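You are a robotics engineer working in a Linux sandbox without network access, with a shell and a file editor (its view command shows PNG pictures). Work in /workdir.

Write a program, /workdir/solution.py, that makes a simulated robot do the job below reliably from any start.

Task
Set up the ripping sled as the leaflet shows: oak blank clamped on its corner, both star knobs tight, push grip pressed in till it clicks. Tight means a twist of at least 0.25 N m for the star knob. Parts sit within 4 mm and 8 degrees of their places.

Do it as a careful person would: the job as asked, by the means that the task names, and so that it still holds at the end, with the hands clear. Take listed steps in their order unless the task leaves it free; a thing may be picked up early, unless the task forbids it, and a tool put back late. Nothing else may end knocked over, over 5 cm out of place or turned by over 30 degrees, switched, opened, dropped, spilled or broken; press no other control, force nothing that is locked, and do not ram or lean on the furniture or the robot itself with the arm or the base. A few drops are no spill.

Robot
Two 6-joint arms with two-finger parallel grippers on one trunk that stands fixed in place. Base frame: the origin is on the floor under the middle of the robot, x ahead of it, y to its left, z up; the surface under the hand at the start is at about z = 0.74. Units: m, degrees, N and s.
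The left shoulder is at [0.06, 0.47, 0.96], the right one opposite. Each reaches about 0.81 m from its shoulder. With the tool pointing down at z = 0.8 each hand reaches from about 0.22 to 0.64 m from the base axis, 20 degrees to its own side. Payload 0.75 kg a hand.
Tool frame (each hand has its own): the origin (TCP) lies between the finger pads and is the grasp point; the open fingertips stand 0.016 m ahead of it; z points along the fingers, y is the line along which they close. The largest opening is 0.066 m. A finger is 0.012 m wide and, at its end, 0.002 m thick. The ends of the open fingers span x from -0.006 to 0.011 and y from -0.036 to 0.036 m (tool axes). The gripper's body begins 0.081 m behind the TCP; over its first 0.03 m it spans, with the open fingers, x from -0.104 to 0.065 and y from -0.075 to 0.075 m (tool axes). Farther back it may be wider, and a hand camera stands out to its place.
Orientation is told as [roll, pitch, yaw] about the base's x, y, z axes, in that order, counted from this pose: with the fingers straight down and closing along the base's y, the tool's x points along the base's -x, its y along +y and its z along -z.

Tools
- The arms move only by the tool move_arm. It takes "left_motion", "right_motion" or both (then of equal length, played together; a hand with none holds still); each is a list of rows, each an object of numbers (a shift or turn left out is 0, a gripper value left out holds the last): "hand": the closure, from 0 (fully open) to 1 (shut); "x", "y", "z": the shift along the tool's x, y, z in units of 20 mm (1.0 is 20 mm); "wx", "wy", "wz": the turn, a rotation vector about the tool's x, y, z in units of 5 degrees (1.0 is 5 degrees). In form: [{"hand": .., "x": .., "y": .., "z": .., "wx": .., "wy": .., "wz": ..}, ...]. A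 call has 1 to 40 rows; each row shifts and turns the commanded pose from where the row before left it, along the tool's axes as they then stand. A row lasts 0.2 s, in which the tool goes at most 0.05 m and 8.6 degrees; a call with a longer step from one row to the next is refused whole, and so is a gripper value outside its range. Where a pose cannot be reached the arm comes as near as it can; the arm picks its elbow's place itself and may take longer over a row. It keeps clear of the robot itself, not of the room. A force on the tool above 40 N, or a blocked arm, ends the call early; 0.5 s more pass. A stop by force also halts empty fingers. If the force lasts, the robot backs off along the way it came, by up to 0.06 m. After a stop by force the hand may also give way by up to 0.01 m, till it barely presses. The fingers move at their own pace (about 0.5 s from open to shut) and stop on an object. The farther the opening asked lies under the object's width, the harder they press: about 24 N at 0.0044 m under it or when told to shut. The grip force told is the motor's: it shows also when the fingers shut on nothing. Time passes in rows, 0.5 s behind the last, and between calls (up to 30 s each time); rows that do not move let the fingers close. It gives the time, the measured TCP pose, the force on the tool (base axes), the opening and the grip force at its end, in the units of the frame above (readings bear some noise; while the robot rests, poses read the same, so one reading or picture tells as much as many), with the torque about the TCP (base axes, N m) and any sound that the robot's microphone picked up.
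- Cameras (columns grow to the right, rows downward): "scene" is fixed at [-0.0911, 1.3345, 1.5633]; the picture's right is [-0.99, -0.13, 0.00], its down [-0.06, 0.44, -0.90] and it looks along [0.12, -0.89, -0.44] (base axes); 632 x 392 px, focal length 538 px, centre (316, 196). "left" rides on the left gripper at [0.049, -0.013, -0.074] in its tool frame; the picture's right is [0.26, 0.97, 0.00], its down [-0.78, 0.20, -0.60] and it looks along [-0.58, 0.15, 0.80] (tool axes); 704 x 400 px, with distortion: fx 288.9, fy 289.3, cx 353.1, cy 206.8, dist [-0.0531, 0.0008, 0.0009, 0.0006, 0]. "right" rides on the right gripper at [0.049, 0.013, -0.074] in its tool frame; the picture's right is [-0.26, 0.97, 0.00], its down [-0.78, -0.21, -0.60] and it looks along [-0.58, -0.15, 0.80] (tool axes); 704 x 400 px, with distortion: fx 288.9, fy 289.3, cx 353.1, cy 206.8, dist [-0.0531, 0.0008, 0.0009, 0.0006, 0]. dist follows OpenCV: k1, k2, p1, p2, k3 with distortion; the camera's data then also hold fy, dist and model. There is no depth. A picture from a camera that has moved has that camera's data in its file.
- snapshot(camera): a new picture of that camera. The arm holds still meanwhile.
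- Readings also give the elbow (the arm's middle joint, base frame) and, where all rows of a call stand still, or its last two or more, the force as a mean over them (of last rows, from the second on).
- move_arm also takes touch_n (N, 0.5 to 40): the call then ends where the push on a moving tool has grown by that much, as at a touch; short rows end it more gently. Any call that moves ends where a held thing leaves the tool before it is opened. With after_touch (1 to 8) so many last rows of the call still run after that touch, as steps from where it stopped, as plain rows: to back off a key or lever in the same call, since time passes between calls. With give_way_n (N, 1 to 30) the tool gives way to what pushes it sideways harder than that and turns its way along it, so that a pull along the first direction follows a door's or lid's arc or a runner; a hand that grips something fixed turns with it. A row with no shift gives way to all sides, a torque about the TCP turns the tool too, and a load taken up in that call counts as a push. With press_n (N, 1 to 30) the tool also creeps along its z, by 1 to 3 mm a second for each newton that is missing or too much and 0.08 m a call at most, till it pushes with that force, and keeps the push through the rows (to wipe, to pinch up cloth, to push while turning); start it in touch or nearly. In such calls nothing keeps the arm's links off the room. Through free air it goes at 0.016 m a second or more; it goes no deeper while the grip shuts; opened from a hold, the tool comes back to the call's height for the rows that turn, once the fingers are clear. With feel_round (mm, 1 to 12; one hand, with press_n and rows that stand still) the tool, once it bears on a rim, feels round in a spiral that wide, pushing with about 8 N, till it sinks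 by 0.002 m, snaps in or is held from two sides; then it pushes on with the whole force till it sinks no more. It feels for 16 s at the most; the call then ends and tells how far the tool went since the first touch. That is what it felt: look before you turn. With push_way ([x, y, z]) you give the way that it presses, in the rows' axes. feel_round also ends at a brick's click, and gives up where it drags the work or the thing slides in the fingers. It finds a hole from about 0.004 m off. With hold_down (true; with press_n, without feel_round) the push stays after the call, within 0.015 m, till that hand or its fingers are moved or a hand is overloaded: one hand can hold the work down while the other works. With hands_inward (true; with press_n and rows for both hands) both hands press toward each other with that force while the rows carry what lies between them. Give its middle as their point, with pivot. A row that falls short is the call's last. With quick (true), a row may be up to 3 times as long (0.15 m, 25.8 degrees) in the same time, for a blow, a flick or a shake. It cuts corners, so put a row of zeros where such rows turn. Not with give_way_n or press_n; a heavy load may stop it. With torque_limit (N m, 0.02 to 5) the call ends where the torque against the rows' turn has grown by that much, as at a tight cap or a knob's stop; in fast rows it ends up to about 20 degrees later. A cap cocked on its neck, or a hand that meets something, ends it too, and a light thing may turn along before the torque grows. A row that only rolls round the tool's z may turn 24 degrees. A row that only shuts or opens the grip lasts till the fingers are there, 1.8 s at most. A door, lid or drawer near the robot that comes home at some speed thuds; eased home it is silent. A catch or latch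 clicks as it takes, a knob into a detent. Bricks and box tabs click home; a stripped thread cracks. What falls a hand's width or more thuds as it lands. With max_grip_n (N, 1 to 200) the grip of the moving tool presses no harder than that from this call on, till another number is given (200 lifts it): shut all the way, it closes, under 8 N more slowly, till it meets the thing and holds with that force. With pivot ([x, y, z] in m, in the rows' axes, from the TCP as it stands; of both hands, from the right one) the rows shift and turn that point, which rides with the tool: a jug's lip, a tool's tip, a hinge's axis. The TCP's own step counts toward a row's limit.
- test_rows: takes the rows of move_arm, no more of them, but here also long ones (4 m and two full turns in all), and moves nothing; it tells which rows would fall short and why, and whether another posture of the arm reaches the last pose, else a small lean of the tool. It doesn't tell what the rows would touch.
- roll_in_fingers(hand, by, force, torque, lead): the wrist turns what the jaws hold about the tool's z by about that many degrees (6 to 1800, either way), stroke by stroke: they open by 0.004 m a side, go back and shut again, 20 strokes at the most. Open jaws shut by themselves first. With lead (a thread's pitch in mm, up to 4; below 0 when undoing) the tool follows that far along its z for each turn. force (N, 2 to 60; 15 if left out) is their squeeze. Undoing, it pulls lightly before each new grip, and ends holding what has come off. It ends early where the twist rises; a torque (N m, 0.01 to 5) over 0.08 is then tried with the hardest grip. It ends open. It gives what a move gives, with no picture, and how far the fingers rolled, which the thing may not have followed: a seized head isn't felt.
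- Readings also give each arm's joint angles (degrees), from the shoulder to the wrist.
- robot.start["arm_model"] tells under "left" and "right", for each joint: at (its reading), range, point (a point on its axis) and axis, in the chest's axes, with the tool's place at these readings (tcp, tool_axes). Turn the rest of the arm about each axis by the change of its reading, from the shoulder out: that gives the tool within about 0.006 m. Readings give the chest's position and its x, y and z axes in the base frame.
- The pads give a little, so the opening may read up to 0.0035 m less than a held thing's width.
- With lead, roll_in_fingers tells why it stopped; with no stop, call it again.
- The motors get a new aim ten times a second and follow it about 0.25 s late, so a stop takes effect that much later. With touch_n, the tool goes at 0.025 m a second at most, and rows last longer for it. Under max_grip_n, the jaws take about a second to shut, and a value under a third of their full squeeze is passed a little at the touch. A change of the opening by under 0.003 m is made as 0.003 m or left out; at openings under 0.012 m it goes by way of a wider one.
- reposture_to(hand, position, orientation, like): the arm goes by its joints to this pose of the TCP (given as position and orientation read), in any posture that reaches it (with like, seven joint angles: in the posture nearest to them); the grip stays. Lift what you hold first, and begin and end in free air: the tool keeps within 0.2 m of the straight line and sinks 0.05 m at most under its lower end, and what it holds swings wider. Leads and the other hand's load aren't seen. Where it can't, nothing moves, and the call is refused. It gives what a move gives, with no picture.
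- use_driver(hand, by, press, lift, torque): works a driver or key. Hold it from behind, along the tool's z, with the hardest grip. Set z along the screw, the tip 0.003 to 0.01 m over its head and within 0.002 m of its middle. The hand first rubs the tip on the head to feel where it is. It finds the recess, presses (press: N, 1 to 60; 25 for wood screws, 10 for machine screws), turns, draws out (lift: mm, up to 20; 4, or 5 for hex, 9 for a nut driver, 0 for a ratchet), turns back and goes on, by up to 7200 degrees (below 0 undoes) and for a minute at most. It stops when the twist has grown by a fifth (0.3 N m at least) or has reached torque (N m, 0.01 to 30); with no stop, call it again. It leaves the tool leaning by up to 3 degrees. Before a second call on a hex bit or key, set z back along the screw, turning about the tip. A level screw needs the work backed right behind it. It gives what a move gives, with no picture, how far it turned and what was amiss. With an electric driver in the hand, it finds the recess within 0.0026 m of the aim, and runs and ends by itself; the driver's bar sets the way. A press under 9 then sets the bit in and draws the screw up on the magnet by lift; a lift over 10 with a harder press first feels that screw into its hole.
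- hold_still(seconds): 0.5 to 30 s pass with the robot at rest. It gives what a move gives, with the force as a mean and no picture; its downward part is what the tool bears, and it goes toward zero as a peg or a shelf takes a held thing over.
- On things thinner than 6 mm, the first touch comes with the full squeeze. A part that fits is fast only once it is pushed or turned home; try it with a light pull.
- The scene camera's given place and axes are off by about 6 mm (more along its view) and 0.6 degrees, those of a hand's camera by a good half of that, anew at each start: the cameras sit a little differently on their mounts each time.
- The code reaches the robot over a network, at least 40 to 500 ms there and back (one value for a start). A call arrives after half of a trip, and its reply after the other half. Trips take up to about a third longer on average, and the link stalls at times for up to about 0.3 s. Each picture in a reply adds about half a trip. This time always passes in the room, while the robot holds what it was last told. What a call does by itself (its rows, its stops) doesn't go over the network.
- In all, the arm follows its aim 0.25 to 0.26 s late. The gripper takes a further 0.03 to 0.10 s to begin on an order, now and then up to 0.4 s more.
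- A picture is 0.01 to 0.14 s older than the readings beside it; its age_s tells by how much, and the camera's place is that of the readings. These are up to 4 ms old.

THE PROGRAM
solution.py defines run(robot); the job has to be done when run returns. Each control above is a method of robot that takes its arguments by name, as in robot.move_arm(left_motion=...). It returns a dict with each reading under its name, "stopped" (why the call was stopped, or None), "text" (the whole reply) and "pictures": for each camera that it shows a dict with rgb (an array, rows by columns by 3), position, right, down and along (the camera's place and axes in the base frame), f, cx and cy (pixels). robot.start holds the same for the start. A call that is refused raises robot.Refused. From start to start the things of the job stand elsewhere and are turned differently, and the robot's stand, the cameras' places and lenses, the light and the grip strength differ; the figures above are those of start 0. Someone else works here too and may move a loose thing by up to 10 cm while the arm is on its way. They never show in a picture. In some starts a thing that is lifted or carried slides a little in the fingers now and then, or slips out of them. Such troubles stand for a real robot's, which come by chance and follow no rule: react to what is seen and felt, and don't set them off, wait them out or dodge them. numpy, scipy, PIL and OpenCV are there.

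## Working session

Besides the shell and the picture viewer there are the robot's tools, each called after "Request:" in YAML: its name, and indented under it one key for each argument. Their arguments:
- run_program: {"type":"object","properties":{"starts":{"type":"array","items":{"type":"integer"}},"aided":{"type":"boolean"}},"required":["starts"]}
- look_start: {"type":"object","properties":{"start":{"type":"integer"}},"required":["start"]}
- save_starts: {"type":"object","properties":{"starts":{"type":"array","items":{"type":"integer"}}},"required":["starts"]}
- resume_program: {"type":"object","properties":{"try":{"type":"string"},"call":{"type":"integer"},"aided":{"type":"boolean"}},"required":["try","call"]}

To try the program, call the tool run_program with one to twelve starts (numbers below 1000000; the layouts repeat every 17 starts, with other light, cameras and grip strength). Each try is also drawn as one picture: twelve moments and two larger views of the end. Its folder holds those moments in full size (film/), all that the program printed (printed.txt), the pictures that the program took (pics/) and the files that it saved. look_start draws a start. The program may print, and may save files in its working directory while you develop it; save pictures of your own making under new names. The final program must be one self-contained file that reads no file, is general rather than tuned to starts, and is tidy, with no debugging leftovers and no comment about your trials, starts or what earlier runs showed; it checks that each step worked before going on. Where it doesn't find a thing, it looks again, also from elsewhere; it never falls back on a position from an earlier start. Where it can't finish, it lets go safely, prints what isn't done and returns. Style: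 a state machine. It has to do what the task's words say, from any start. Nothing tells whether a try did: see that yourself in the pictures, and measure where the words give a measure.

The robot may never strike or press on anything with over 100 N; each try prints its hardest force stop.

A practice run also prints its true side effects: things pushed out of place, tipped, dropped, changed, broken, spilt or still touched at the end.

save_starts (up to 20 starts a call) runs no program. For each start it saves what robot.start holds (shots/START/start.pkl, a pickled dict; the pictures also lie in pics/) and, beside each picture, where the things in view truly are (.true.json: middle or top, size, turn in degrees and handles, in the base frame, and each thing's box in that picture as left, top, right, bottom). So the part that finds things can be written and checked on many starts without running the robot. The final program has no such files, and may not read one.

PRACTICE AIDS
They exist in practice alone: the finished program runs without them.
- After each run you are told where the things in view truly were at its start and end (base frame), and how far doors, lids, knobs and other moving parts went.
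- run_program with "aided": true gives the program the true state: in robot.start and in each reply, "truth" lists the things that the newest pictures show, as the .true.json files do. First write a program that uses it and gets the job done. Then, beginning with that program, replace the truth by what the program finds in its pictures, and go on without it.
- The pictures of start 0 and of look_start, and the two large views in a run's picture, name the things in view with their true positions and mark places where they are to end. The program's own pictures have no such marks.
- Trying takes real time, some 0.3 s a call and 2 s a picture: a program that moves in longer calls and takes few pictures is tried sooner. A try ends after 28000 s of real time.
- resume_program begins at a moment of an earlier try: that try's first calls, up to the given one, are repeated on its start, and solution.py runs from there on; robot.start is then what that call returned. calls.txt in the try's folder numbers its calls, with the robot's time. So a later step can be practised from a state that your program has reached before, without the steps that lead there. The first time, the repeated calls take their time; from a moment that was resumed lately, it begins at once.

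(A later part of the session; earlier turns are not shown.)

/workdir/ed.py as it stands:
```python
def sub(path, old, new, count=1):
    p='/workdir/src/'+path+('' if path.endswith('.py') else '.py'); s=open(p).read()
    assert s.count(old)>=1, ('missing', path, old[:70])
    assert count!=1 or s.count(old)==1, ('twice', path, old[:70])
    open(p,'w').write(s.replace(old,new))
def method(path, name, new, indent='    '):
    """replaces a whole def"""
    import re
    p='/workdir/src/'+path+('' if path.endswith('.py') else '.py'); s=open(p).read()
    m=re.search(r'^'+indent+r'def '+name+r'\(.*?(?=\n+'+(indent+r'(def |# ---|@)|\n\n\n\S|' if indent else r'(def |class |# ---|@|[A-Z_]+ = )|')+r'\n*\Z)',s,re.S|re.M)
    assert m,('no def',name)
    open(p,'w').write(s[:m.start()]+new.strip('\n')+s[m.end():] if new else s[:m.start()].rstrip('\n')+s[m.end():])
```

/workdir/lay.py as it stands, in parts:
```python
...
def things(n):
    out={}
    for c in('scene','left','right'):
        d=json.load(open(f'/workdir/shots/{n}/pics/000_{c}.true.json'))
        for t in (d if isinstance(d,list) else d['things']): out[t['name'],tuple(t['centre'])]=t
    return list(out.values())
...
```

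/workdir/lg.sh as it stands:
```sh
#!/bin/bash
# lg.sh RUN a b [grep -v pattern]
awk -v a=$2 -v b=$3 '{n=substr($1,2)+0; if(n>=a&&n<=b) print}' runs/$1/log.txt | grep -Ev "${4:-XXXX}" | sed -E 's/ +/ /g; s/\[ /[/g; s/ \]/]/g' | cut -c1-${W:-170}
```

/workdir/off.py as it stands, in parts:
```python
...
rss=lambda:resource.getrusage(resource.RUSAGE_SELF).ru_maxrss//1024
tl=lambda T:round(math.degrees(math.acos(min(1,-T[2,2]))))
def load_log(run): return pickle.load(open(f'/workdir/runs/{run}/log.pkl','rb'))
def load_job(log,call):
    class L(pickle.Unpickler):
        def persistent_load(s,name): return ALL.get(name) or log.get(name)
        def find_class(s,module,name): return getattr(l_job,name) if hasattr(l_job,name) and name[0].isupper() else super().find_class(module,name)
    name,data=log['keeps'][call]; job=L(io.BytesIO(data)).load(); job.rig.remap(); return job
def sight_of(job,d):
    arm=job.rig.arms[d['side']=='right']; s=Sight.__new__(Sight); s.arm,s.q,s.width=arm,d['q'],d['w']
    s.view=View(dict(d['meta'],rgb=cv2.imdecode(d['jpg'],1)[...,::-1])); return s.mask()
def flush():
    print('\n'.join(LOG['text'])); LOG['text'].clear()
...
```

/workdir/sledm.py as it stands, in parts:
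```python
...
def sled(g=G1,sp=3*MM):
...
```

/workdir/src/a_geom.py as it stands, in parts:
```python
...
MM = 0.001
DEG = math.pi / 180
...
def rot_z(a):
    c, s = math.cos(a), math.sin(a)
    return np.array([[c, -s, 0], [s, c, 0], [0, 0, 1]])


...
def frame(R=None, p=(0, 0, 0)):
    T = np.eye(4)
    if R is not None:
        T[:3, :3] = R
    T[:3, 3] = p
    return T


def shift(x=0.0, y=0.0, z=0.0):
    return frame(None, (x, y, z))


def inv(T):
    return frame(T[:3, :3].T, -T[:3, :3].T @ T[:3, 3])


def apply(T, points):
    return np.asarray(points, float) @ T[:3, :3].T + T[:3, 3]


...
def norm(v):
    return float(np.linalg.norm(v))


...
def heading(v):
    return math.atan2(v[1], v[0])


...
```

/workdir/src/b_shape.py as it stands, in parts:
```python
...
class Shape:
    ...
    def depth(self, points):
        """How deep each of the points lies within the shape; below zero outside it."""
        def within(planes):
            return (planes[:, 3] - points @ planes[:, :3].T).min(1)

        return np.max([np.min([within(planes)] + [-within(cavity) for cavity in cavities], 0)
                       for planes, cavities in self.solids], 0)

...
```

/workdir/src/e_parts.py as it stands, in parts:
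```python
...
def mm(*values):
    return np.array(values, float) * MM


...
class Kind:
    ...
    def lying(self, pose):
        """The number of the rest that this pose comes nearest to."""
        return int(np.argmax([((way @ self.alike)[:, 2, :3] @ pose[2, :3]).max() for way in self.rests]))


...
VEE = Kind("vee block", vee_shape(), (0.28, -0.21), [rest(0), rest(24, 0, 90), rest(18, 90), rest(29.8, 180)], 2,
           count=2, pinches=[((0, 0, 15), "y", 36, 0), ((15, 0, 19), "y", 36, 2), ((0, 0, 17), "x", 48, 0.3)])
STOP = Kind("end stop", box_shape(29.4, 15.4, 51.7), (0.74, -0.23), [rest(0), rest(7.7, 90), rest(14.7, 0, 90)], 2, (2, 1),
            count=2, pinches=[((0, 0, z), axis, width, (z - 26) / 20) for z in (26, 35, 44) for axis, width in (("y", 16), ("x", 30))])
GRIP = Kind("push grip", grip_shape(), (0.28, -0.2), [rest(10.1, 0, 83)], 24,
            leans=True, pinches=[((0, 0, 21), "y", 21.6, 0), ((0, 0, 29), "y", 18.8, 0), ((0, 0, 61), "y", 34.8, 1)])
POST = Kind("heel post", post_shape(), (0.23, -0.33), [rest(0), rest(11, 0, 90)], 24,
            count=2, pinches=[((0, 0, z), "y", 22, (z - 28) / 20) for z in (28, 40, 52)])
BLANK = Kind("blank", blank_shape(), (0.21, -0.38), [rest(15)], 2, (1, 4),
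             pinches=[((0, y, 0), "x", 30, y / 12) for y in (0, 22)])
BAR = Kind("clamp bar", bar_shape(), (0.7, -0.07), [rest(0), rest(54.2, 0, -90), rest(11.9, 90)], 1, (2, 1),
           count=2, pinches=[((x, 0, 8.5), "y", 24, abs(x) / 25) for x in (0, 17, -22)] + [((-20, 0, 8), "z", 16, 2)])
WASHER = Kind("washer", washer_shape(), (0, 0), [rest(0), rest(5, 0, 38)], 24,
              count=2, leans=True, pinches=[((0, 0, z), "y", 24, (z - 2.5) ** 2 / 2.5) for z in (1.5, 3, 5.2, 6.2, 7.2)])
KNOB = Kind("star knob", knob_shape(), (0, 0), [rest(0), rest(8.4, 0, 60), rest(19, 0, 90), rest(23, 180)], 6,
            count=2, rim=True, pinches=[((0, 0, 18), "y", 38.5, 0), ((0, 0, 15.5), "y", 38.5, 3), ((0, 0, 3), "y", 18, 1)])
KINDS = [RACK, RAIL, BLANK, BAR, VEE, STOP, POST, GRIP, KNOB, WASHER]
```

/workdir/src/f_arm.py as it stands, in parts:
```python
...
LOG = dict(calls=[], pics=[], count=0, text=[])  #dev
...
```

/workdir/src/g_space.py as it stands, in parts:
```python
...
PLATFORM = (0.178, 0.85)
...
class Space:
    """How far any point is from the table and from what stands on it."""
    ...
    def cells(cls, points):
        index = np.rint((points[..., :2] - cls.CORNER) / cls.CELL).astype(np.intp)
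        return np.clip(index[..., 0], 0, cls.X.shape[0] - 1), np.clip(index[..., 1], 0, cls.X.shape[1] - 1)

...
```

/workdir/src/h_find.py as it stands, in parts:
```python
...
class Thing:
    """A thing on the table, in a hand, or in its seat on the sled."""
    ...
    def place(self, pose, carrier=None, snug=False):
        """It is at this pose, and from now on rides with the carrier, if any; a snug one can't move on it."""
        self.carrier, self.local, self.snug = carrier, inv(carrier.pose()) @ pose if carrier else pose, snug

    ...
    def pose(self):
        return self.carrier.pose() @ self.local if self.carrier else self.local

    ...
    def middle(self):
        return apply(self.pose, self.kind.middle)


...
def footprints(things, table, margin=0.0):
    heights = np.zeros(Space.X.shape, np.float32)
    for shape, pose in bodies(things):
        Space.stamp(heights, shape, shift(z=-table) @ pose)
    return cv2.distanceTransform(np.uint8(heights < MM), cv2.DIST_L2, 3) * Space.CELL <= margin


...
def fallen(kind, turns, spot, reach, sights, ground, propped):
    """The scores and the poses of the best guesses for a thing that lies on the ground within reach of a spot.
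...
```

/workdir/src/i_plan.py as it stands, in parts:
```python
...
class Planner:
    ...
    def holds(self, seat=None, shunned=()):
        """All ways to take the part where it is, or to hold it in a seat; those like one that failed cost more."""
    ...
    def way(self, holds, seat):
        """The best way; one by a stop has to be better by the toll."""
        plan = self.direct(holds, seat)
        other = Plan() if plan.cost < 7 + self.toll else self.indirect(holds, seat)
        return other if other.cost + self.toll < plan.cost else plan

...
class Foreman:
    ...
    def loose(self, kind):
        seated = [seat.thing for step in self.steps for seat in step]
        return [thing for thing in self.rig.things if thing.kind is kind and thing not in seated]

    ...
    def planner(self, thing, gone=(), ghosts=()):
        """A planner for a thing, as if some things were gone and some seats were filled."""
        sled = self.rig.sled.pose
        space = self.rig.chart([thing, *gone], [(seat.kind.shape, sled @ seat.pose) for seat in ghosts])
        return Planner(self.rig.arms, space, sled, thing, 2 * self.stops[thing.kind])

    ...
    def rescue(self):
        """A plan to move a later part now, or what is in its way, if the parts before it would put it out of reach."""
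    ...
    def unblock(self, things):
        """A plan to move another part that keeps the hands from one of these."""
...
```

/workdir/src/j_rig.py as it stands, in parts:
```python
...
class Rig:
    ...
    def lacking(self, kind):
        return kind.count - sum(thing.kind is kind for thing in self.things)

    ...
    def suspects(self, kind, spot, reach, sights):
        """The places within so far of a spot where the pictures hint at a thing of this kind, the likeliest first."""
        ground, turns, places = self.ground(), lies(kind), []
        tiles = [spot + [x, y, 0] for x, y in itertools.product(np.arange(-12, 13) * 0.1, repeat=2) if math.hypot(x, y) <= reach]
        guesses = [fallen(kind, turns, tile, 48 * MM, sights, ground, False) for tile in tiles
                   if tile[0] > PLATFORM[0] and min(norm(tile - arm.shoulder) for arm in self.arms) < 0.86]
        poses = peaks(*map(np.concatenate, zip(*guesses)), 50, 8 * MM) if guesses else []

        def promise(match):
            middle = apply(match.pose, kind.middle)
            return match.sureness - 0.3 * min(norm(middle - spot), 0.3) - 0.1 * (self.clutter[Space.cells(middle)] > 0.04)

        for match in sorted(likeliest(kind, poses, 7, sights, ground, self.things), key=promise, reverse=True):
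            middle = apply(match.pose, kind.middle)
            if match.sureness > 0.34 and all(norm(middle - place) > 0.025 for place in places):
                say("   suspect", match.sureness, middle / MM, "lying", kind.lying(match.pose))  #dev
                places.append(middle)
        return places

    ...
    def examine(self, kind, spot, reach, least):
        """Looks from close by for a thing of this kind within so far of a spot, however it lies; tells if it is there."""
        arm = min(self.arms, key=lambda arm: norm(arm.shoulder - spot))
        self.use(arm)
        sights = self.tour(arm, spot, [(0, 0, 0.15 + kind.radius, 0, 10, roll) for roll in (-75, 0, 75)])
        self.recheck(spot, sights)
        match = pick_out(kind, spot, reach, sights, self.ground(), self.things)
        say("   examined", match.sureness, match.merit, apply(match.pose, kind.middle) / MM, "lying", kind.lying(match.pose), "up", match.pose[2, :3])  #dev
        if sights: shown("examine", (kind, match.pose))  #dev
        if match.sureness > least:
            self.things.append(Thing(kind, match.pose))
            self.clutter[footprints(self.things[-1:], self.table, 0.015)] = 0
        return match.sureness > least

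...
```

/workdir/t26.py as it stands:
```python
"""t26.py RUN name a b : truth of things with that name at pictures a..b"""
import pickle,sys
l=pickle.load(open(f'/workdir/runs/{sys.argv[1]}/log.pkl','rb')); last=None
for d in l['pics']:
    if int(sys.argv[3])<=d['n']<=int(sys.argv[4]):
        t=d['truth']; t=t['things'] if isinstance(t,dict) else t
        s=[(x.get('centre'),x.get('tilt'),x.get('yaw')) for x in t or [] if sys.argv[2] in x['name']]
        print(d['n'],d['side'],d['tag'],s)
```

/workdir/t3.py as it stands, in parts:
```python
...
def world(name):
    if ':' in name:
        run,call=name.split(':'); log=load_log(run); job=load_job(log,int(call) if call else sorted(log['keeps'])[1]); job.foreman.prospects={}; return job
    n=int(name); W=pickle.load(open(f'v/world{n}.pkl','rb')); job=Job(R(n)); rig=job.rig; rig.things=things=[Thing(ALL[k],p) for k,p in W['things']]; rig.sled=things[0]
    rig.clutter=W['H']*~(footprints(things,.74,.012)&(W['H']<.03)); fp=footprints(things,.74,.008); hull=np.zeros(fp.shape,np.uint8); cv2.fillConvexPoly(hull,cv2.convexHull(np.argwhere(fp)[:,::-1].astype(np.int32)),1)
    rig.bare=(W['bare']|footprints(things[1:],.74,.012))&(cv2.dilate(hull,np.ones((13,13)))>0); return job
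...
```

```bash
cd /workdir && W=150 ./lg.sh 024_start6 1066 1135 "orbit|settle|sled |bear" | head -60; ./py t26.py 024_start6 knob 1066 1125 | awk '{$1="";$2=""; print}' | sed 's/^ *[a-z]* //' | uniq | cut -c1-50 | head -30; cat src/f_arm.py | sed -n 1,260p
```

```text
[1066] TWIST 0.63 after 4.66 in all 2228.52
[1069] TICK t 1774
[1069] DONE star knob
[1069] CHOOSE t 1774
[1069] PLAN star knob [420.9 -132.6 751.2] right tilt 47 ~ 42 pad [-0. 0. 3.] cost 15.93 to [350. 163.5 758.4]
[1069] FETCH t 1774
[1073] locate star knob 0.68 0.60 203 [-0. -0.2 0.1 0.1 -0. -0.2]
[1076] askew 0.57 0.57 [0.1 0. -0.1 0.2 -0.5 -0.3]
[1076] locate star knob 0.57 0.50 407 [0.1 -0. -0. 0. -0. -0.3]
[1079] grip 15.90 of 18.00 tool moved [0.8 -0.1 0.2 -0.1 0. 0.1]
[1080] CARRY t 1804
[1082] behold star knob 0.35 146 [-1.4 -0. -0.3 0.7 5.5 1.2] [0.35, 0.32, 0.4, 0.31]
[1082] SET_DOWN t 1810
[1084] lower [1.1 1. 2.1] [0.3 -0. -0.5] [-0.3 1.1 -0.9 0.3 0.4 -0.2]
[1086] lower [2. 2.1 1.4] [1.7 -0.1 -0.6] [0. 1.6 0.2 -1.3 1. 0.6]
[1086] set down [1. -1.9 2.1 1.7 -0.1 -0.6]
[1089] CHOOSE t 1821
[1089] PLAN star knob [352. 177.1 758.4] left tilt 42 > 48 pad [0. 0. 18.] cost 4.44 to [500.7 187.3 827.9]
[1089] FETCH t 1821
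[1093] askew 0.51 0.61 [3.6 -0.2 0.2 0.8 1.6 12.1]
[1093] locate star knob 0.61 0.56 271 [3.6 -0.2 0.2 0.8 1.6 12.1]
[1093] CHOOSE t 1831
[1093] PLAN star knob [355.5 177.3 756.7] left tilt 42 > 48 pad [0. 0. 18.] cost 4.50 to [500.7 187.3 827.9]
[1093] FETCH t 1831
[1096] askew 0.00 0.61 [0.3 -0. -0.5 0. -0. 1.4]
[1096] locate star knob 0.61 0.56 270 [0.3 -0. -0.5 0. -0. 1.4]
[1099] askew 0.00 0.62 [-1.2 -1.4 0.3 0. 0.6 1.3]
[1099] locate star knob 0.62 0.58 471 [-1.2 -1.4 0.3 0. 0.6 1.3]
[1103] grip 36.90 of 38.50 tool moved [-1.1 -0.7 0.5 0.1 -0.1 0.4]
[1104] CARRY t 1846
[1106] behold star knob 0.80 172 [-1. 0.3 0.8 -0.5 0.1 -1.8] [0.8, 0.79, 0.75, 0.78]
[1106] INSERT t 1852
[1108] behold star knob 0.76 173 [0.2 0.1 -0. -1. 0.8 -1.] [0.76, 0.76, 0.76, 0.76]
[1115] entered [-0.3 -0.8 -0.1]
[1117] threaded [-1. 0.7 6.8]
[1120] tug [0.1 -0. 0.] [-0.1 0.1 0.1]
[1123] SCREW t 1874
[1123] STROKE left 240.00 1.67 tilt 0.00
[1126] knob 0.77 195 [-0.8 0.5 -0.6]
[1130] knob 0.68 197 [0.2 0.1 -0.3]
[1133] grip 37.60 of 38.50 tool moved [0.5 -0.3 0.1 -0. -0.2 0.]
[([0.422, -0.127, 0.751], 180, 36.0), ([0.493, 0.0
[([0.346, 0.18, 0.813], 90, 1.0), ([0.493, 0.053, 
[([0.354, 0.182, 0.759], 90, -1.0), ([0.493, 0.053
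[([0.499, 0.195, 0.904], 1, -76.0), ([0.493, 0.053
[([0.499, 0.195, 0.854], 1, -77.0), ([0.493, 0.053
from e_parts import *


# ---------------------------------------------------------------- the arms

UPPER_ARM = (0.05955, 0.3)
FOREARM = 0.3
HAND = 0.2
CRANK = math.atan2(*UPPER_ARM)
DOWN = np.diag([-1.0, 1.0, -1.0])
JOINTS = [0, 1, 3, 4, 5, 6]
# How far an arm may truly be from its readings: its stand's shift and tilt, its joints' zeros, its camera's seat.
ARM_ERRORS = np.r_[mm(6, 6, 3), np.array([0.4, 0.4, 1.5, 1, 1, 4, 2, 4]) * DEG, mm(0.6, 0.6, 0.6), [0.15 * DEG] * 3]
# The joints' stiffness in N m per radian, and the lag at which each one breaks away from its friction.
STIFFNESS = np.array([67, 230, 223, 37, 63, 7.5])
FRICTION = np.array([0.25, 0.9, 0.4, 0.25, 0.2, 0.35]) * DEG
LOG = dict(calls=[], pics=[], count=0, text=[])  #dev
U6 = np.array([MM, MM, MM, DEG, DEG, DEG])  #dev
np.set_printoptions(precision=1, suppress=True, linewidth=200)  #dev
def say(*words):  #dev
    LOG["text"].append(f"[{LOG['count']}] " + " ".join(f"{w:.2f}" if isinstance(w, float) else str(w) for w in words))  #dev
def shown(tag, *items):  #dev
    LOG["pics"][-1]["tag"] = tag; LOG["pics"][-1]["items"] += [(k.name, p) for k, p in items]  #dev
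def note_call(arm, tag, options):  #dev
    LOG["calls"].append(dict(n=LOG["count"], tag=tag, side=arm.side, aim=arm.aim, q=arm.q, sag=arm.sag(arm.q), pose=arm.pose(), reply={k: v for k, v in arm.link.reply.items() if k not in ("pictures", "text", "truth")}, options=options))  #dev


class Trouble(Exception):
    """A step that didn't work out."""


def spin(axis, angles):
    """Turns about the y (1) or z (2) axis, one matrix for each angle."""
    R = np.zeros(np.shape(angles) + (3, 3))
    a, b = (2, 0) if axis == 1 else (0, 1)
    R[..., axis, axis] = 1
    R[..., a, a] = R[..., b, b] = np.cos(angles)
    R[..., b, a] = np.sin(angles)
    R[..., a, b] = -np.sin(angles)
    return R


class Link:
    """The line to the robot. Each reply tells both arms where they are."""

    def __init__(self, robot):
        self.robot, self.reply, self.clicked = robot, robot.start, False
        self.arms = [Arm(self, side) for side in ("left", "right")]

    def call(self, name, **arguments):
        try:
            self.reply = getattr(self.robot, name)(**arguments)
        except self.robot.Refused as refusal:
            raise Trouble(f"{name} was refused: {refusal}") from refusal
        LOG["count"] += 1; LOG["clock"] = self.reply.get("clock", LOG.get("clock", 0))  #dev
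        self.clicked |= any(sound in str(self.reply.get("heard")) for sound in ("snap", "click"))
        if self.reply.get("heard"): say("   HEARD", self.reply["heard"])  #dev
        for arm in self.arms:
            arm.note(self.reply)
        return self.reply


class Arm:
    """One arm: where it reads, where it was told to be, and how far its readings are from the truth."""

    def __init__(self, link, side):
        self.link, self.side, self.readings = link, side, {}
        start, model = link.reply, link.reply["arm_model"][side]
        self.sign = math.copysign(1, model["axis"][0][2])
        self.shoulder = np.array(start["chest position"]) + model["point"][1]
        self.limits = np.radians(np.array(model["range"])[JOINTS])
        self.errors = np.zeros(len(ARM_ERRORS))
        self.note(start)
        picture = start["pictures"][side]
        axes = Rotation.from_matrix(np.array([picture["right"], picture["down"], picture["along"]]).T).as_matrix()
        self.seat = inv(self.chain(self.q)) @ frame(axes, picture["position"])
        self.aim, self.hand = self.q.copy(), 0.0

    def note(self, reply):
        self.readings.update({key.split("_", 1)[1]: value for key, value in reply.items() if key.startswith(self.side + "_")})
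        turn = Rotation.from_euler("xyz", self.readings["orientation"], degrees=True).as_matrix() @ DOWN
        self.q = self.solve(frame(turn, self.readings["position"]))[0]
        self.width = float(self.readings["width"])
        if reply.get("stopped"):
            self.aim = self.q.copy()

    def chain(self, q):
        """The tool's pose at these joint angles, as the robot reckons it."""
        q = np.asarray(q)
        upper = spin(2, self.sign * q[..., 0]) @ spin(1, q[..., 1])
        fore = upper @ spin(1, q[..., 2])
        tool = fore @ spin(2, self.sign * q[..., 3]) @ spin(1, q[..., 4]) @ spin(2, self.sign * q[..., 5])
        T = np.zeros(q.shape[:-1] + (4, 4))
        T[..., :3, :3], T[..., 3, 3] = tool, 1
        T[..., :3, 3] = self.shoulder + upper @ [UPPER_ARM[0], 0, UPPER_ARM[1]] + FOREARM * fore[..., 2] + HAND * tool[..., 2]
        return T

    def solve(self, T):
        """The joint angles for a pose as the robot reckons it, and the reach to spare in metres."""
        wrist = T[..., :3, 3] - HAND * T[..., :3, 2] - self.shoulder
        out, far, upper = np.hypot(wrist[..., 0], wrist[..., 1]), np.linalg.norm(wrist, axis=-1), math.hypot(*UPPER_ARM)
        bend = np.arccos(np.clip((far ** 2 - upper ** 2 - FOREARM ** 2) / (2 * upper * FOREARM), -1, 1))
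        lift = np.arctan2(out, wrist[..., 2]) - np.arctan2(FOREARM * np.sin(bend), upper + FOREARM * np.cos(bend)) - CRANK
        swing = np.arctan2(wrist[..., 1], wrist[..., 0])
        M = np.swapaxes(spin(2, swing) @ spin(1, lift + bend + CRANK), -1, -2) @ T[..., :3, :3]
        q = [self.sign * swing, lift, bend + CRANK, self.sign * np.arctan2(M[..., 1, 2], M[..., 0, 2]),
             np.arccos(np.clip(M[..., 2, 2], -1, 1)), self.sign * np.arctan2(M[..., 2, 1], -M[..., 2, 0])]
        return np.stack(q, -1), upper + FOREARM - far

    def stand(self, errors):
        return shift(*self.shoulder) @ nudge(np.r_[errors[:5], 0]) @ shift(*-self.shoulder)

    def pose(self, q=None, errors=None):
        """The tool's true pose."""
        errors = self.errors if errors is None else errors
        return self.stand(errors) @ self.chain((self.q if q is None else q) + errors[5:11])

    def camera(self, q=None, errors=None):
        errors = self.errors if errors is None else errors
        return self.pose(q, errors) @ self.seat @ nudge(errors[11:])

    def joints(self, T):
        """The readings at which the tool truly has this pose, and the reach to spare."""
        q, spare = self.solve(inv(self.stand(self.errors)) @ T)
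        return q - self.errors[5:11], spare

    def room(self, q):
        """How far these joint angles keep from their limits and from the wrist's dead point."""
        left = np.minimum(q - self.limits[:, 0], self.limits[:, 1] - q + np.radians([0, 1.3, 0, 0, 0, 0]))
        return np.minimum((left * [1, 7, 1, 1, 1, 1]).min(-1), q[..., 4])

    def sag(self, q):
        """How far the soft joints hang beyond their aim under the arm's weight."""
        hand = math.sin(q[1] + q[2] + q[4])
        return np.array([0, 1.1 + 0.5 * hand, 0.4, 0, 0.5 * hand - 0.1, 0]) * DEG

    def sync(self):
        """Sets the commanded pose anew, so that the arm stays where it is and pushes on nothing."""
        aim = self.q - self.sag(self.q)
        T = self.chain(aim)
        angles = Rotation.from_matrix(T[:3, :3] @ DOWN).as_euler("xyz", degrees=True)
        try:
            if not self.link.call("reposture_to", hand=self.side, position=T[:3, 3].tolist(), orientation=angles.tolist(),
                                  like=np.insert(np.degrees(aim), 2, 0).tolist())["stopped"]:
                self.aim = aim
        except Trouble:
            say("   SYNC REFUSED")  #dev
            self.play(self.route([aim], 0.01))
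        note_call(self, "sync", {})  #dev

    def play(self, aims, hand=None, **options):
        """Sends one row for each set of joint angles. Only a call with options may be stopped; it tells if it was."""
        self.hand = self.hand if hand is None else float(np.clip(hand, 0, 1))
        for first in range(0, len(aims), 40):
            chunk = list(aims[first:first + 40])
            poses = self.chain(np.array([self.aim] + chunk))
            steps = [gap(a, b) / [0.02, 0.02, 0.02, 5 * DEG, 5 * DEG, 5 * DEG] for a, b in zip(poses, poses[1:])]
            rows = [dict(zip(("x", "y", "z", "wx", "wy", "wz"), step.tolist()), hand=self.hand) for step in steps]
            stopped = self.link.call("move_arm", **{self.side + "_motion": rows}, **options)["stopped"]
            if not stopped:
                self.aim = np.array(chunk[-1])
            note_call(self, __import__("sys")._getframe(1).f_code.co_name, options)  #dev
            if stopped and not options:
                raise Trouble(stopped)
            if stopped:
                return True
            if not options and np.abs(self.slack()).max() > 7 * DEG or "leant on" in self.link.reply["text"]:
                raise Trouble(f"the {self.side} arm is kept from its way")
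        return False

    def route(self, corners, pace):
        """Joint angles through the corners from the present aim, at so many metres a row at most, eased at both ends."""
        corners = np.array([self.aim] + list(corners))
        fine = np.vstack([corners[:1]] + [np.linspace(a, b, 25)[1:] for a, b in zip(corners, corners[1:])])
        poses = self.chain(fine)
        moved = np.linalg.norm(np.diff(poses[:, :3, 3], axis=0), axis=1)
        turned = np.linalg.norm(np.diff(poses[:, :3, :3], axis=0), axis=(1, 2)) / math.sqrt(2)
        turned = np.maximum(turned, 0.7 * np.abs(np.diff(fine, axis=0)).max(1))
        rows = np.r_[0, np.cumsum(np.maximum(moved / pace, turned / min(7.5 * DEG, pace / 0.08)) + 1e-9)]
        count = math.ceil(rows[-1] + 0.5) + 1
        speeds = np.minimum(np.minimum(np.arange(count) + 0.5, count - np.arange(count) - 0.5) / 1.5, 1)
        while rows[-1] > speeds.sum():
            speeds = np.insert(speeds, len(speeds) // 2, 1)
        at = np.cumsum(speeds) / speeds.sum() * rows[-1]
        return list(np.stack([np.interp(at, rows, joint) for joint in fine.T], 1))

    def slack(self):
        """How far each joint's aim is ahead of it, apart from its sag."""
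        return self.aim - self.q + self.sag(self.q)

    def take_up(self, slack, step):
        """The slack at which the joints follow this step at once."""
        way = np.sign(step)
        return slack + way * np.maximum(0.8 * FRICTION - way * slack, 0) * np.minimum(np.abs(step) / (0.2 * DEG), 1)

    def load(self, force, point, q):
        """The lag that lets each joint bear its share of a push straight down at a point of the tool."""
        return self.jacobian(point, q)[:, 2] * -force / STIFFNESS

    def move(self, *corners, pace=0.035):
        """Goes through these joint readings, allowing for sag and friction."""
        aims = [q - self.sag(q) + self.take_up(0, q - last) for last, q in zip((self.q,) + corners, corners)]
        self.play(self.route(aims, pace))

    def follow(self, poses, pace, force=0, **options):
        """Goes through poses that lie close together, each joint taking up its friction as it sets off."""
        q, aims, most = self.q, [], FRICTION + 0.4 * DEG
        slack = np.clip(self.slack() - self.load(force, PAD, q), -most, most)
        for goal in self.joints(np.array(poses))[0]:
            if np.abs(goal - q).max() > 0.6:
                raise Trouble("the wrist would swing round")
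            slack = self.take_up(slack, goal - q)
            aims += [end - self.sag(end) + slack + self.load(force, PAD, end) for end in (q, goal)]
            q = goal
        return self.play(self.route(aims, pace), **options)

    def glide(self, goal, pace=0.012, **options):
        """Goes to a pose in a straight line."""
        start = self.pose()
        way = gap(start, goal)
        count = int(max(norm(way[:3]) / 0.015, norm(way[3:]) / 0.1)) + 1
        return self.follow([start @ nudge(way * (k + 1) / count) for k in range(count)], pace, **options)

    def step(self, change):
        """Moves the joints by a little; those that aren't to move keep their slack."""
        slack = self.take_up(np.clip(self.slack(), -2.5 * FRICTION, 2.5 * FRICTION), change)
        self.play(self.route([self.q - self.sag(self.q) + slack + change], 0.02))

    def settle(self, goal, point, across, height, tries=7, short=0.0):
        """Edges a point of the tool toward where it is at the goal, to within so much.

        With short, it stays so far above the goal, on the line along which the shoulder alone would lower it.
        """
        down = self.jacobian(point, self.q)[1] if short else UP

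        def miss(q):
            pose = self.pose(q)
            left = apply(goal, point) - apply(pose, point)
            return np.r_[left[:2] - down[:2] / down[2] * left[2], left[2] + short, rotvec(goal[:3, :3] @ pose[:3, :3].T)]

        weights = 1 / np.r_[mm(0.3, 0.3, 0.3 * height / across), np.radians([0.8, 0.8, 0.5])]
        for _ in range(tries):
            left = miss(self.q)
            if norm(left[:2]) < across and abs(left[2]) < height and norm(left[3:]) < 1.5 * DEG:
                break
            rate = np.array([left - miss(self.q + 1e-4 * joint) for joint in np.eye(6)]).T / 1e-4
            freedom = np.radians([0.25, 0.1 if abs(left[2]) < 5 * MM else 1, 0.4, 1.5, 1.5, 2])
            self.step(np.linalg.lstsq(np.vstack([rate * weights[:, None], np.diag(1 / freedom)]),
                                      np.r_[left * weights, np.zeros(6)], rcond=None)[0].clip(-2 * DEG, 2 * DEG))
        say("   settled", miss(self.q) / U6, _)  #dev

    def drop(self, metres):
        """Lowers the hand by the shoulder alone."""
        self.step(np.eye(6)[1] * metres / -self.jacobian(PAD, self.q)[1, 2])

    def is_held(self, point):
        """Whether something keeps a point of the tool from swinging aside."""
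        middle, places = self.q - self.sag(self.q), []
        for swing in np.radians([1.4, -1.4, 0]):
            self.play(self.route([middle + np.eye(6)[0] * swing], 0.008))
```

```bash
cd /workdir && for r in runs/02[0-2]_start*; do f=$r/log.txt; [ -f $f ] || f=$r/printed.txt; echo "== $r $(grep -c . $f)"; grep -E "TROUBLE|HEARD.*thud|SLID" $f | cut -c1-110 | head -12; done 2>/dev/null | head -90
```

```text
== runs/020_start2 618
[63] TROUBLE the vee block isn't where it was
== runs/020_start7 716
[126] TROUBLE the vee block isn't where it was
[175] TROUBLE move_arm was refused: row 1 steps farther than a row can; nothing moved
[263] TROUBLE the spot on the table isn't free
[474] TROUBLE the blank isn't where it was
[524] TROUBLE the blank isn't in its seat
[560] TROUBLE the blank isn't in its seat
[612] TROUBLE the blank isn't in its seat
[657] TROUBLE the blank isn't in its seat
[698] TROUBLE the blank isn't in its seat
[756] TROUBLE the blank isn't in its seat
[800] TROUBLE the blank isn't in its seat
[844] TROUBLE the blank isn't where it was
== runs/020_start9 751
[371] TROUBLE the blank isn't in its seat
[446] TROUBLE the blank isn't where it was
[497] TROUBLE the blank isn't in its seat
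[540] TROUBLE the blank isn't in its seat
[923] TROUBLE the star knob isn't to be seen on its stud
[932] TROUBLE the star knob isn't to be seen on its stud
[942] TROUBLE the star knob isn't to be seen on its stud
[951] TROUBLE the star knob isn't to be seen on its stud
[955] TROUBLE the star knob isn't to be seen on its stud
[964] TROUBLE the star knob isn't to be seen on its stud
[974] TROUBLE the star knob isn't to be seen on its stud
[984] TROUBLE the star knob isn't to be seen on its stud
== runs/021_start102 0
== runs/021_start103 0
== runs/021_start105 1217
[215] TROUBLE the end stop isn't in its seat
[278] TROUBLE the fingers missed the push grip
[458] TROUBLE the clamp bar isn't where it was
[953] TROUBLE the star knob isn't where it was
[1002] TROUBLE a star knob isn't to be found
[1185] TROUBLE the star knob doesn't go in
[1380] TROUBLE the star knob doesn't go in
[1573] TROUBLE the star knob doesn't go in
[1750] TROUBLE the star knob isn't where it was
[1763] TROUBLE the star knob isn't where it was
[1797] TROUBLE the star knob isn't where it was
[1828] TROUBLE the star knob isn't where it was
== runs/021_start106 682
[67] TROUBLE the star knob isn't where it was
[373]    SLID blank 0.87 187 [ 3.1  0.4 -2.6  1.6 -0.5 -0.1] [0.75, 0.87, 0.8, 0.76]
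[831] TROUBLE the star knob isn't where it was
[841] TROUBLE the star knob isn't where it was
[850] TROUBLE the star knob isn't where it was
[859] TROUBLE the star knob isn't where it was
[868] TROUBLE the star knob isn't where it was
[877] TROUBLE the star knob isn't where it was
[886] TROUBLE the star knob isn't where it was
[895] TROUBLE the star knob isn't where it was
[904] TROUBLE the star knob isn't where it was
[913] TROUBLE the star knob isn't where it was
== runs/021_start107 0
== runs/021_start108 0
== runs/021_start109 0
== runs/021_start110 399
[450] TROUBLE the clamp bar isn't where it was
[459] TROUBLE the clamp bar isn't where it was
[468] TROUBLE the clamp bar isn't where it was
[477] TROUBLE the clamp bar isn't where it was
[486] TROUBLE the clamp bar isn't where it was
[495] TROUBLE the clamp bar isn't where it was
[504] TROUBLE the clamp bar isn't where it was
[513] TROUBLE the clamp bar isn't where it was
[522] TROUBLE the clamp bar isn't where it was
[531] TROUBLE the clamp bar isn't where it was
[540] TROUBLE the clamp bar isn't where it was
== runs/021_start111 0
== runs/021_start112 949
== runs/021_start113 0
== runs/021_start114 0
== runs/022_start127 878
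[102] TROUBLE the vee block isn't in its seat
[494] TROUBLE the clamp bar isn't where it was
[517]    SLID clamp bar 0.79 113 [11.6 -0.1  7.2 -1.1 -4.4  0.9] [0.54, 0.79, 0.72, 0.73]
[915] TROUBLE a star knob isn't to be found
[933] TROUBLE the star knob isn't where it was
[982] TROUBLE the star knob isn't where it was
== runs/022_start131 773
[418] TROUBLE the clamp bar isn't where it was
[441]    SLID clamp bar 0.82 204 [ 5.6  0.3  5.7  2.1 -0.   0.7] [0.61, 0.69, 0.82, 0.69]
[514] TROUBLE the fingers missed the washer
== runs/022_start132 861
[72]    SLID clamp bar 0.81 163 [ 6.7 -0.1  6.4  0.   3.2  1.4] [0.59, 0.8, 0.81, 0.8]
[149] TROUBLE the fingers missed the vee block
[154] TROUBLE the vee block isn't where it was
```

```bash
cd /workdir && cat > t35.py <<'EOF'
from off import *
log=load_log(sys.argv[1]); n=sorted(log['keeps'])[1]; job=load_job(log,n); rig=job.rig
sights=[sight_of(job,d) for d in log['pics'] if d['n']<=n]; del log; t0=time.process_time()
for kind in KINDS:
    if rig.lacking(kind) or kind.name.split()[-1] in sys.argv[2:]:
        if not rig.lacking(kind): t=[t for t in rig.things if t.kind is kind][0]; print('removed',t.middle/MM); rig.things.remove(t)
        rig.suspects(kind,rig.sled.pose[:3,3],1.2,sights); LOG['text'][:]=LOG['text'][:4]; print(kind.name); flush(); print('cpu',time.process_time()-t0,rss())
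EOF
./py t35.py 022_start127 washer grip; grep -E "examined|PLAN star" runs/022_start127/log.txt | cut -c1-120 | head; cat t3.py | head -40
```

```text
removed [ 501.3 -301.3  760.3]
push grip
[0]    suspect 0.7377872 [ 501.  -301.3  761. ] lying 0
[0]    suspect 0.4846315 [ 742.5 -801.8  758.9] lying 0
[0]    suspect 0.413273 [755.7 588.9 754.9] lying 0
[0]    suspect 0.38978773 [735.6 550.3 758.8] lying 0
cpu 16.309899873000003 330
star knob
[0]    suspect 0.64679104 [ 333.2 -311.2  752.1] lying 0
[0]    suspect 0.53778476 [ 740.7 -818.4  758.9] lying 2
[0]    suspect 0.48439455 [ 301.5 -717.1  759.7] lying 2
[0]    suspect 0.4377084 [ 273.2 -720.3  754.9] lying 0
cpu 104.203100005 334
removed [ 327.4 -256.1  755. ]
washer
[0]    suspect 0.7704352 [ 327.3 -256.1  754.5] lying 0
[0]    suspect 0.76 [731.2 964.4 742.3] lying 1
[0]    suspect 0.5081565 [738.5 938.6 739.4] lying 0
[0]    suspect 0.49414888 [608.9 509.3 741.8] lying 0
cpu 108.828079624 337
[624] PLAN star knob [ 381.3 -175.   753. ] right tilt 18 > 18 pad [ 0.  0. 18.] cost 0.87 to [505.6 -38.5 829.2]
[929] PLAN star knob [534.5 430.3 753.8] left tilt 24 > 36 pad [ 0.  0. 18.] cost 2.42 to [504.3  99.9 829.1]
[1013] PLAN star knob [ 333.6 -311.4  751.7] right tilt 0 ~ 0 pad [ 0.  0. 18.] cost 2.08 to [350.    0.  740.6]
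[1031] PLAN star knob [352.1   0.9 752.1] left tilt 6 > 6 pad [ 0.  0. 18.] cost 0.08 to [504.3  99.9 829.1]
"""t3.py world[/seed] ...   world = N or RUN:call"""
from off import *
class R:
    def __init__(s,n): s.start=pickle.load(open(f'shots/{n}/start.pkl','rb'))
def world(name):
    if ':' in name:
        run,call=name.split(':'); log=load_log(run); job=load_job(log,int(call) if call else sorted(log['keeps'])[1]); job.foreman.prospects={}; return job
    n=int(name); W=pickle.load(open(f'v/world{n}.pkl','rb')); job=Job(R(n)); rig=job.rig; rig.things=things=[Thing(ALL[k],p) for k,p in W['things']]; rig.sled=things[0]
    rig.clutter=W['H']*~(footprints(things,.74,.012)&(W['H']<.03)); fp=footprints(things,.74,.008); hull=np.zeros(fp.shape,np.uint8); cv2.fillConvexPoly(hull,cv2.convexHull(np.argwhere(fp)[:,::-1].astype(np.int32)),1)
    rig.bare=(W['bare']|footprints(things[1:],.74,.012))&(cv2.dilate(hull,np.ones((13,13)))>0); return job
def disturb(rig,t,rng):
    sp=rig.chart([t])
    for _ in range(100):
        a=rng.uniform(0,6.28); d=rng.uniform(.04,.1); m=shift(*t.middle); P=shift(d*math.cos(a),d*math.sin(a))@m@frame(rot_z(rng.uniform(-.6,.6)))@inv(m)@t.pose
        c=apply(P,t.kind.middle); r,cc=Space.cells(apply(P,t.kind.cloud))
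        if cv2.dilate(sp.heights,np.ones((9,9)))[r,cc].max()<1e-3 and .27<c[0]<.73 and min(norm(c-a.shoulder) for a in rig.arms)<.79:
            t.place(P); rig.clutter[footprints([t],rig.table,.015)]=0; return c
def simulate(arg):
    name,_,seed=arg.partition('/'); job=world(name); rig=job.rig; t0=time.time(); txt=''; F=job.foreman; rng=np.random.default_rng(int(seed or 0)); when=[]
    if seed:
        far=[t for t in rig.things[1:] if t.kind.pinches and t.kind is not WASHER and t.middle[0]>.5]; when=[far[i] for i in rng.permutation(len(far))[:2]]
    for it in range(45):
        seats=job.open_seats()
        if not seats: break
        if not F.loose(seats[0].kind): txt+=' none'; seats[0].done=True; continue
        p=F.rescue(); tag='!' if p else ''
        p=p or F.deliver(seats)
        if not p: p=F.unblock(F.loose(seats[0].kind)); tag='U'
        if not p:
            t=F.loose(seats[0].kind)[0]; txt+=f' NOPLAN-{seats[0].kind.name[-4:]}{(t.middle[:2]/MM).round()}y{heading(t.pose[:3,0])/DEG:.0f}'; t.place(rig.sled.pose@seats[0].pose); seats[0].thing=t; seats[0].done=True; continue
        if p.thing in when:
            when.remove(p.thing); c=disturb(rig,p.thing,rng); F.prospects.pop(p.thing,None); txt+=f" <{p.thing.kind.name.split()[-1][:2]}>"; continue
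        if not seed or p.cost>9 or tag: txt+=f" {tag}{p.thing.kind.name.split()[-1][:2]}:{p.hold.arm.side[0].upper()}{tl(p.thing.pose@p.hold.grasp)}{'>' if p.seat else '~'}{tl(p.target@p.hold.shut)}({p.cost:.0f})"
        p.thing.place(p.target)
        if p.seat:
            p.seat.thing=p.thing; p.seat.done=True
            if p.seat.kind is KNOB and not seed:
                h,a=F.planner(p.thing).stroke(p.seat); txt+=f"[{h.arm.side[0]}{tl(h.grasp)}x{a/DEG:.0f}({h.cost:.0f})]"
    else: txt+=' ENDLESS'
    print(arg,f'{time.time()-t0:.0f}s',txt,flush=True)
```

```bash
cd /workdir && cat > t36.py <<'EOF'
"""t36.py world ... : random drops, is there a hold?"""
from t3 import *
def fill(job,kind):
    for step in job.steps:
        if step[0].kind is kind: return step
        for seat in step:
            l=job.foreman.loose(seat.kind)
            if l: l[0].place(job.rig.sled.pose@seat.pose); seat.thing=l[0]
            seat.done=True
def drop(rig,t,seat,rng):
    kind=t.kind; a,b=t.middle,apply(rig.sled.pose,seat.pose[:3,3]); others=[o for o in rig.things if o is not t]
    for _ in range(300):
        p=a+(b-a)*min(1,rng.uniform(0,1.3))+rng.normal(0,.03,3); way=kind.rests[rng.integers(1 if kind is WASHER else len(kind.rests))]
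        if kind is BAR and way[2,3]>.03 or kind is KNOB and abs(way[2,2])<.1: continue
        on=(np.abs(apply(inv(rig.sled.pose),p)[:2])<mm(60,145)).all()
        P=frame(rot_z(rng.uniform(0,6.28)),(*p[:2],rig.table+.021*on))@shift(*-apply(way,kind.middle)[:2])@way; pts=apply(P,kind.cloud)
        if all(o.kind.shape.depth(apply(inv(o.pose),pts)).max()<.5*MM and kind.shape.depth(apply(inv(P)@o.pose,o.kind.cloud)).max()<0 for o in others): return P
if __name__=='__main__':
  bad=[]
  for name in sys.argv[1:]:
    job=world(name); rig=job.rig; F=job.foreman; rng=np.random.default_rng(int(name)); txt=name
    for kind in (VEE,STOP,GRIP,POST,BLANK,BAR,WASHER,KNOB):
        step=fill(job,kind)
        if not F.loose(kind): continue
        t=F.loose(kind)[0]; home=t.pose; txt+=' '+kind.name.split()[-1][:3]+':'
        for k in range(8):
            t.place(home); P=drop(rig,t,step[k%len(step)],rng)
            if P is None: continue
            t.place(P); h=F.planner(t).holds(); s=apply(inv(rig.sled.pose),t.middle)/MM
            if h: txt+='.' if h[0].cost<9 else 'h'
            else:
                u=F.unblock([t]); txt+='u' if u else f'[X r{kind.lying(P)} {s[0]:.0f},{s[1]:.0f}]'
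                if not u: bad.append((name,kind.name,P))
        t.place(home)
    print(txt,flush=True)
  pickle.dump(bad,open(f'v/bad{sys.argv[1]}.pkl','wb'))
EOF
ls v/world*.pkl | tr '\n' ' '; ./py t36.py 0 1 2 3 > v/s0.txt & ./py t36.py 5 6 8 9 > v/s1.txt; wait; cat v/s0.txt v/s1.txt
```

```text
v/world0.pkl v/world1.pkl v/world10.pkl v/world11.pkl v/world2.pkl v/world3.pkl v/world4.pkl v/world5.pkl v/world6.pkl v/world7.pkl v/world8.pkl v/world9.pkl 0 blo:........ sto:........ gri:........ pos:........ bla:........ bar:[X r2 3,104]h[X r2 3,87][X r2 5,-99].[X r2 48,-36].. was:[X r0 7,-14].h...[X r0 9,-31]. kno:........
1 blo:........ sto:........ gri:..u..... pos:........ bla:........ bar:.[X r0 4,-44][X r2 9,74]..[X r2 5,4].. was:..[X r0 1,9][X r0 24,-36]..[X r0 -20,16]h kno:......[X r0 8,-28].
2 blo:........ sto:........ gri:........ pos:........ bla:........ bar:........ was:..[X r0 -64,-73].h... kno:...[X r3 -2,-107]....
3 blo:........ sto:........ gri:........ pos:........ bla:........ bar:........ was:.....[X r0 24,-86][X r0 -41,-9]. kno:......[X r0 16,98].
5 blo:........ sto:.[X r1 -81,111]...... gri:.h.....u pos:........ bla:........ bar:........ was:[X r0 -15,19]....... kno:........
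6 blo:........ sto:........ gri:........ pos:........ bla:........ bar:h.h.[X r2 118,-57]h.[X r2 137,-27] was:[X r0 30,46][X r0 15,-96][X r0 4,86].[X r0 -48,-107]..[X r0 3,-27] kno:........
8 blo:........ sto:........ gri:........ pos:........ bla:........ bar:h....... was:[X r0 -65,-75]..[X r0 -9,-109].... kno:........
9 blo:........ sto:........ gri:........ pos:........ bla:........ bar:........ was:....[X r0 16,34][X r0 8,-91]h. kno:...[X r0 8,-45]....
```

```bash
cd /workdir && cat > e2.py <<'EOF'
from ed import *
sub('j_rig','''        guesses = [fallen(kind, turns, tile, 48 * MM, sights, ground, False) for tile in tiles
                   if tile[0] > PLATFORM[0] and min(norm(tile - arm.shoulder) for arm in self.arms) < 0.86]''','''        away = cv2.distanceTransform(np.uint8(~self.bare), cv2.DIST_L2, 3) * Space.CELL
        guesses = [fallen(kind, turns, tile, 48 * MM, sights, ground, False) for tile in tiles
                   if PLATFORM[0] < tile[0] < 0.86 and abs(tile[1]) < 0.8 and away[Space.cells(tile)] < 0.22]''')
sub('j_rig','''        if match.sureness > least:
            self.things.append(Thing(kind, match.pose))
            self.clutter[footprints(self.things[-1:], self.table, 0.015)] = 0
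        return match.sureness > least''','''        thing = Thing(kind, match.pose)
        if match.sureness < least + 0.08 * (self.clutter[Space.cells(thing.middle)] > 0.012):
            return False
        self.things.append(thing)
        self.clutter[footprints([thing], self.table, 0.015)] = 0
        return True''')
EOF
./py e2.py; tail -3 t3.py; ./py t3.py 0 1 2 3 4 5 > v/s0.txt & ./py t3.py 6 7 8 9 10 11 > v/s1.txt; wait; cat v/s0.txt v/s1.txt
```

```text
    print(arg,f'{time.time()-t0:.0f}s',txt,flush=True)
if __name__=='__main__':
    for a in sys.argv[1:]: simulate(a)
0 20s  bl:L0>0(0) bl:L6~6(4) bl:R0>0(0) st:L0>0(0) st:R12>12(0) gr:R20~13(8) gr:R29>54(4) po:R0>0(0) po:R30>30(2) bl:R1>45(2) ba:L6>6(1) ba:L18~18(8) ba:R0>0(1) wa:R2>0(0) wa:R22>24(2) kn:R0>0(0)[r0x240(2)] kn:R30>30(2)[l12x150(3)]
1 35s  !kn:R42~42(7) bl:L0>0(0) bl:L30>30(4) st:L0>0(0) st:L48~48(8) st:R0>0(0) gr:R37>48(5) po:R18>18(1) po:R0~0(8) po:L12>12(0) bl:R0>45(2) ba:L6>6(1) ba:L36~36(14) ba:R12>12(2) wa:R10>12(0) wa:R40>42(5) kn:L6>6(0)[l12x150(3)] kn:R18>18(1)[r30x120(5)]
2 14s  bl:R0>0(0) bl:R12>12(1) st:L0>0(0) st:R6>6(0) gr:R34>48(4) po:R0>0(0) po:R6>6(0) bl:R0>45(2) ba:L36>36(6) ba:L0~0(4) ba:R0>0(1) wa:R0>0(0) wa:R5>6(0) kn:R0>0(0)[r0x240(2)] kn:R6>6(0)[r0x240(2)]
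3 19s  bl:L24>24(4) bl:L0~0(3) bl:R6>6(1) st:L12>12(0) st:R36>36(3) gr:R33~11(11) gr:R29>54(4) po:R12>12(0) po:R36>36(3) bl:R0>45(2) ba:L36>36(5) ba:L36~36(13) ba:R6>6(1) wa:R6>6(0) wa:R29>30(3) kn:R12>12(0)[r24x150(4)] kn:R36>36(3)[l48x90(8)]
4 50s  bl:L0>0(0) bl:L30>30(4) st:L0>0(0) st:L43~42(6) st:R0>0(0) gr:R35>48(4) po:R18>18(1) po:L54>54(11) bl:R0>45(2) ba:L6>6(2) ba:L0~0(6) ba:R18>18(2) wa:R11>12(0) wa:R41>42(5) kn:R18>18(1)[r30x120(5)] kn:L42>42(7)[l12x150(3)]
5 18s  bl:L18>18(2) bl:L0~0(4) bl:R18>18(2) st:L0>0(0) st:L24~24(4) st:R18>18(1) gr:R48>36(9) po:R0>0(0) po:R30>30(2) bl:R0>45(2) ba:L30>30(3) ba:L0~0(5) ba:R0>0(1) wa:R2>0(0) wa:R22>24(1) kn:R0>0(0)[r0x240(2)] kn:R24>24(2)[r30x90(6)]
6 20s  bl:L0>0(0) bl:L0>0(0) st:L0>0(0) st:L30>30(2) gr:R8~7(8) gr:L29>54(4) po:L18>18(1) po:R48>48(5) bl:L0>45(2) ba:L0>0(1) ba:L30~30(10) ba:L12>12(2) wa:R29>30(3) wa:L31>30(3) kn:L24>24(1)[l0x240(2)] kn:R42>42(4)[l24x120(4)]
7 17s  bl:L0>0(1) bl:L24~24(4) bl:R0>0(0) st:L0>0(0) st:L18~18(3) st:R0>0(0) gr:R29>54(5) po:R36>36(3) po:R42>42(4) bl:L0>45(2) ba:L12>12(2) ba:L18~18(7) ba:R6>6(1) wa:R6>6(0) wa:R28>30(3) kn:R6>6(0)[r12x150(3)] kn:R36>36(4)[l30x120(5)]
8 29s  bl:L0>0(0) bl:L30>30(4) st:L0>0(0) st:L6~6(3) st:R0>0(0) gr:R48>48(5) po:R18>18(1) po:R18~18(8) po:L12>12(0) bl:L0>45(2) ba:L6>6(1) ba:L32~30(20) ba:R18>18(2) wa:R12>12(0) wa:R41>42(5) kn:R18>18(1)[r30x120(5)] none
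9 15s  bl:L18>18(2) bl:L0~0(3) bl:R12>12(1) st:R0>0(0) st:L42>42(6) gr:R34>48(4) po:R0>0(0) po:R24>24(2) bl:R1>45(2) ba:L30>30(5) ba:L0~0(5) ba:R6>6(1) wa:R2>0(0) wa:R22>24(1) kn:R0>0(0)[r0x240(2)] kn:R24>24(2)[r30x90(6)]
10 27s  bl:L0>0(0) bl:L30>30(4) st:L0>0(0) st:L24~24(4) st:R0>0(0) gr:R7~7(7) gr:L29>54(4) po:R48>48(6) po:L48>48(6) bl:L0>45(2) ba:L6>6(1) ba:L12~12(7) ba:R12>12(2) wa:R11>12(0) wa:R12>42(8) kn:R18>18(1)[r30x120(5)] kn:L42>42(5)[l12x150(3)]
11 24s  bl:R12>12(1) bl:L36>36(5) st:L12>12(0) st:R24>24(2) gr:R2~1(7) gr:R29>54(5) po:R0>0(0) po:R18>18(1) bl:R1>45(2) ba:L0~0(5) ba:R0>0(1) ba:L30~30(16) ba:R12>12(2) wa:R1>0(0) wa:R10>12(0) kn:R0>0(0)[r0x240(2)] kn:R12>12(1)[r24x120(4)]
```

```bash
cd /workdir && cat > t37.py <<'EOF'
from t3 import *
for name in sys.argv[1:]:
    job=world(name); F=job.foreman; rig=job.rig; p=F.rescue()
    for t,pr in F.prospects.items():
        if pr>5:
            h=F.planner(t).holds(); print(name,t.kind.name,(t.middle[:2]/MM).round(),'yaw %.0f'%(heading(t.pose[:3,0])/DEG),'prospect %.1f'%pr,'now %.1f'%(h[0].cost if h else 99), 'n',len(h), 'tilt',tl(t.pose@h[0].grasp) if h else None, 'skew',h[0].shut is not h[0].grasp if h else None)
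EOF
./py t37.py 8 11 1 3 4 10
```

```text
8 clamp bar [649. 124.] yaw -124 prospect 14.3 now 11.8 n 24 tilt 42 skew True
11 clamp bar [652. 133.] yaw 87 prospect 7.7 now 7.7 n 24 tilt 36 skew True
1 clamp bar [644.  99.] yaw -27 prospect 5.1 now 3.5 n 12 tilt 30 skew False
3 clamp bar [656. 204.] yaw 33 prospect 6.1 now 6.1 n 7 tilt 36 skew False
4 star knob [625.  77.] yaw 9 prospect 5.5 now 1.3 n 13 tilt 36 skew False
```

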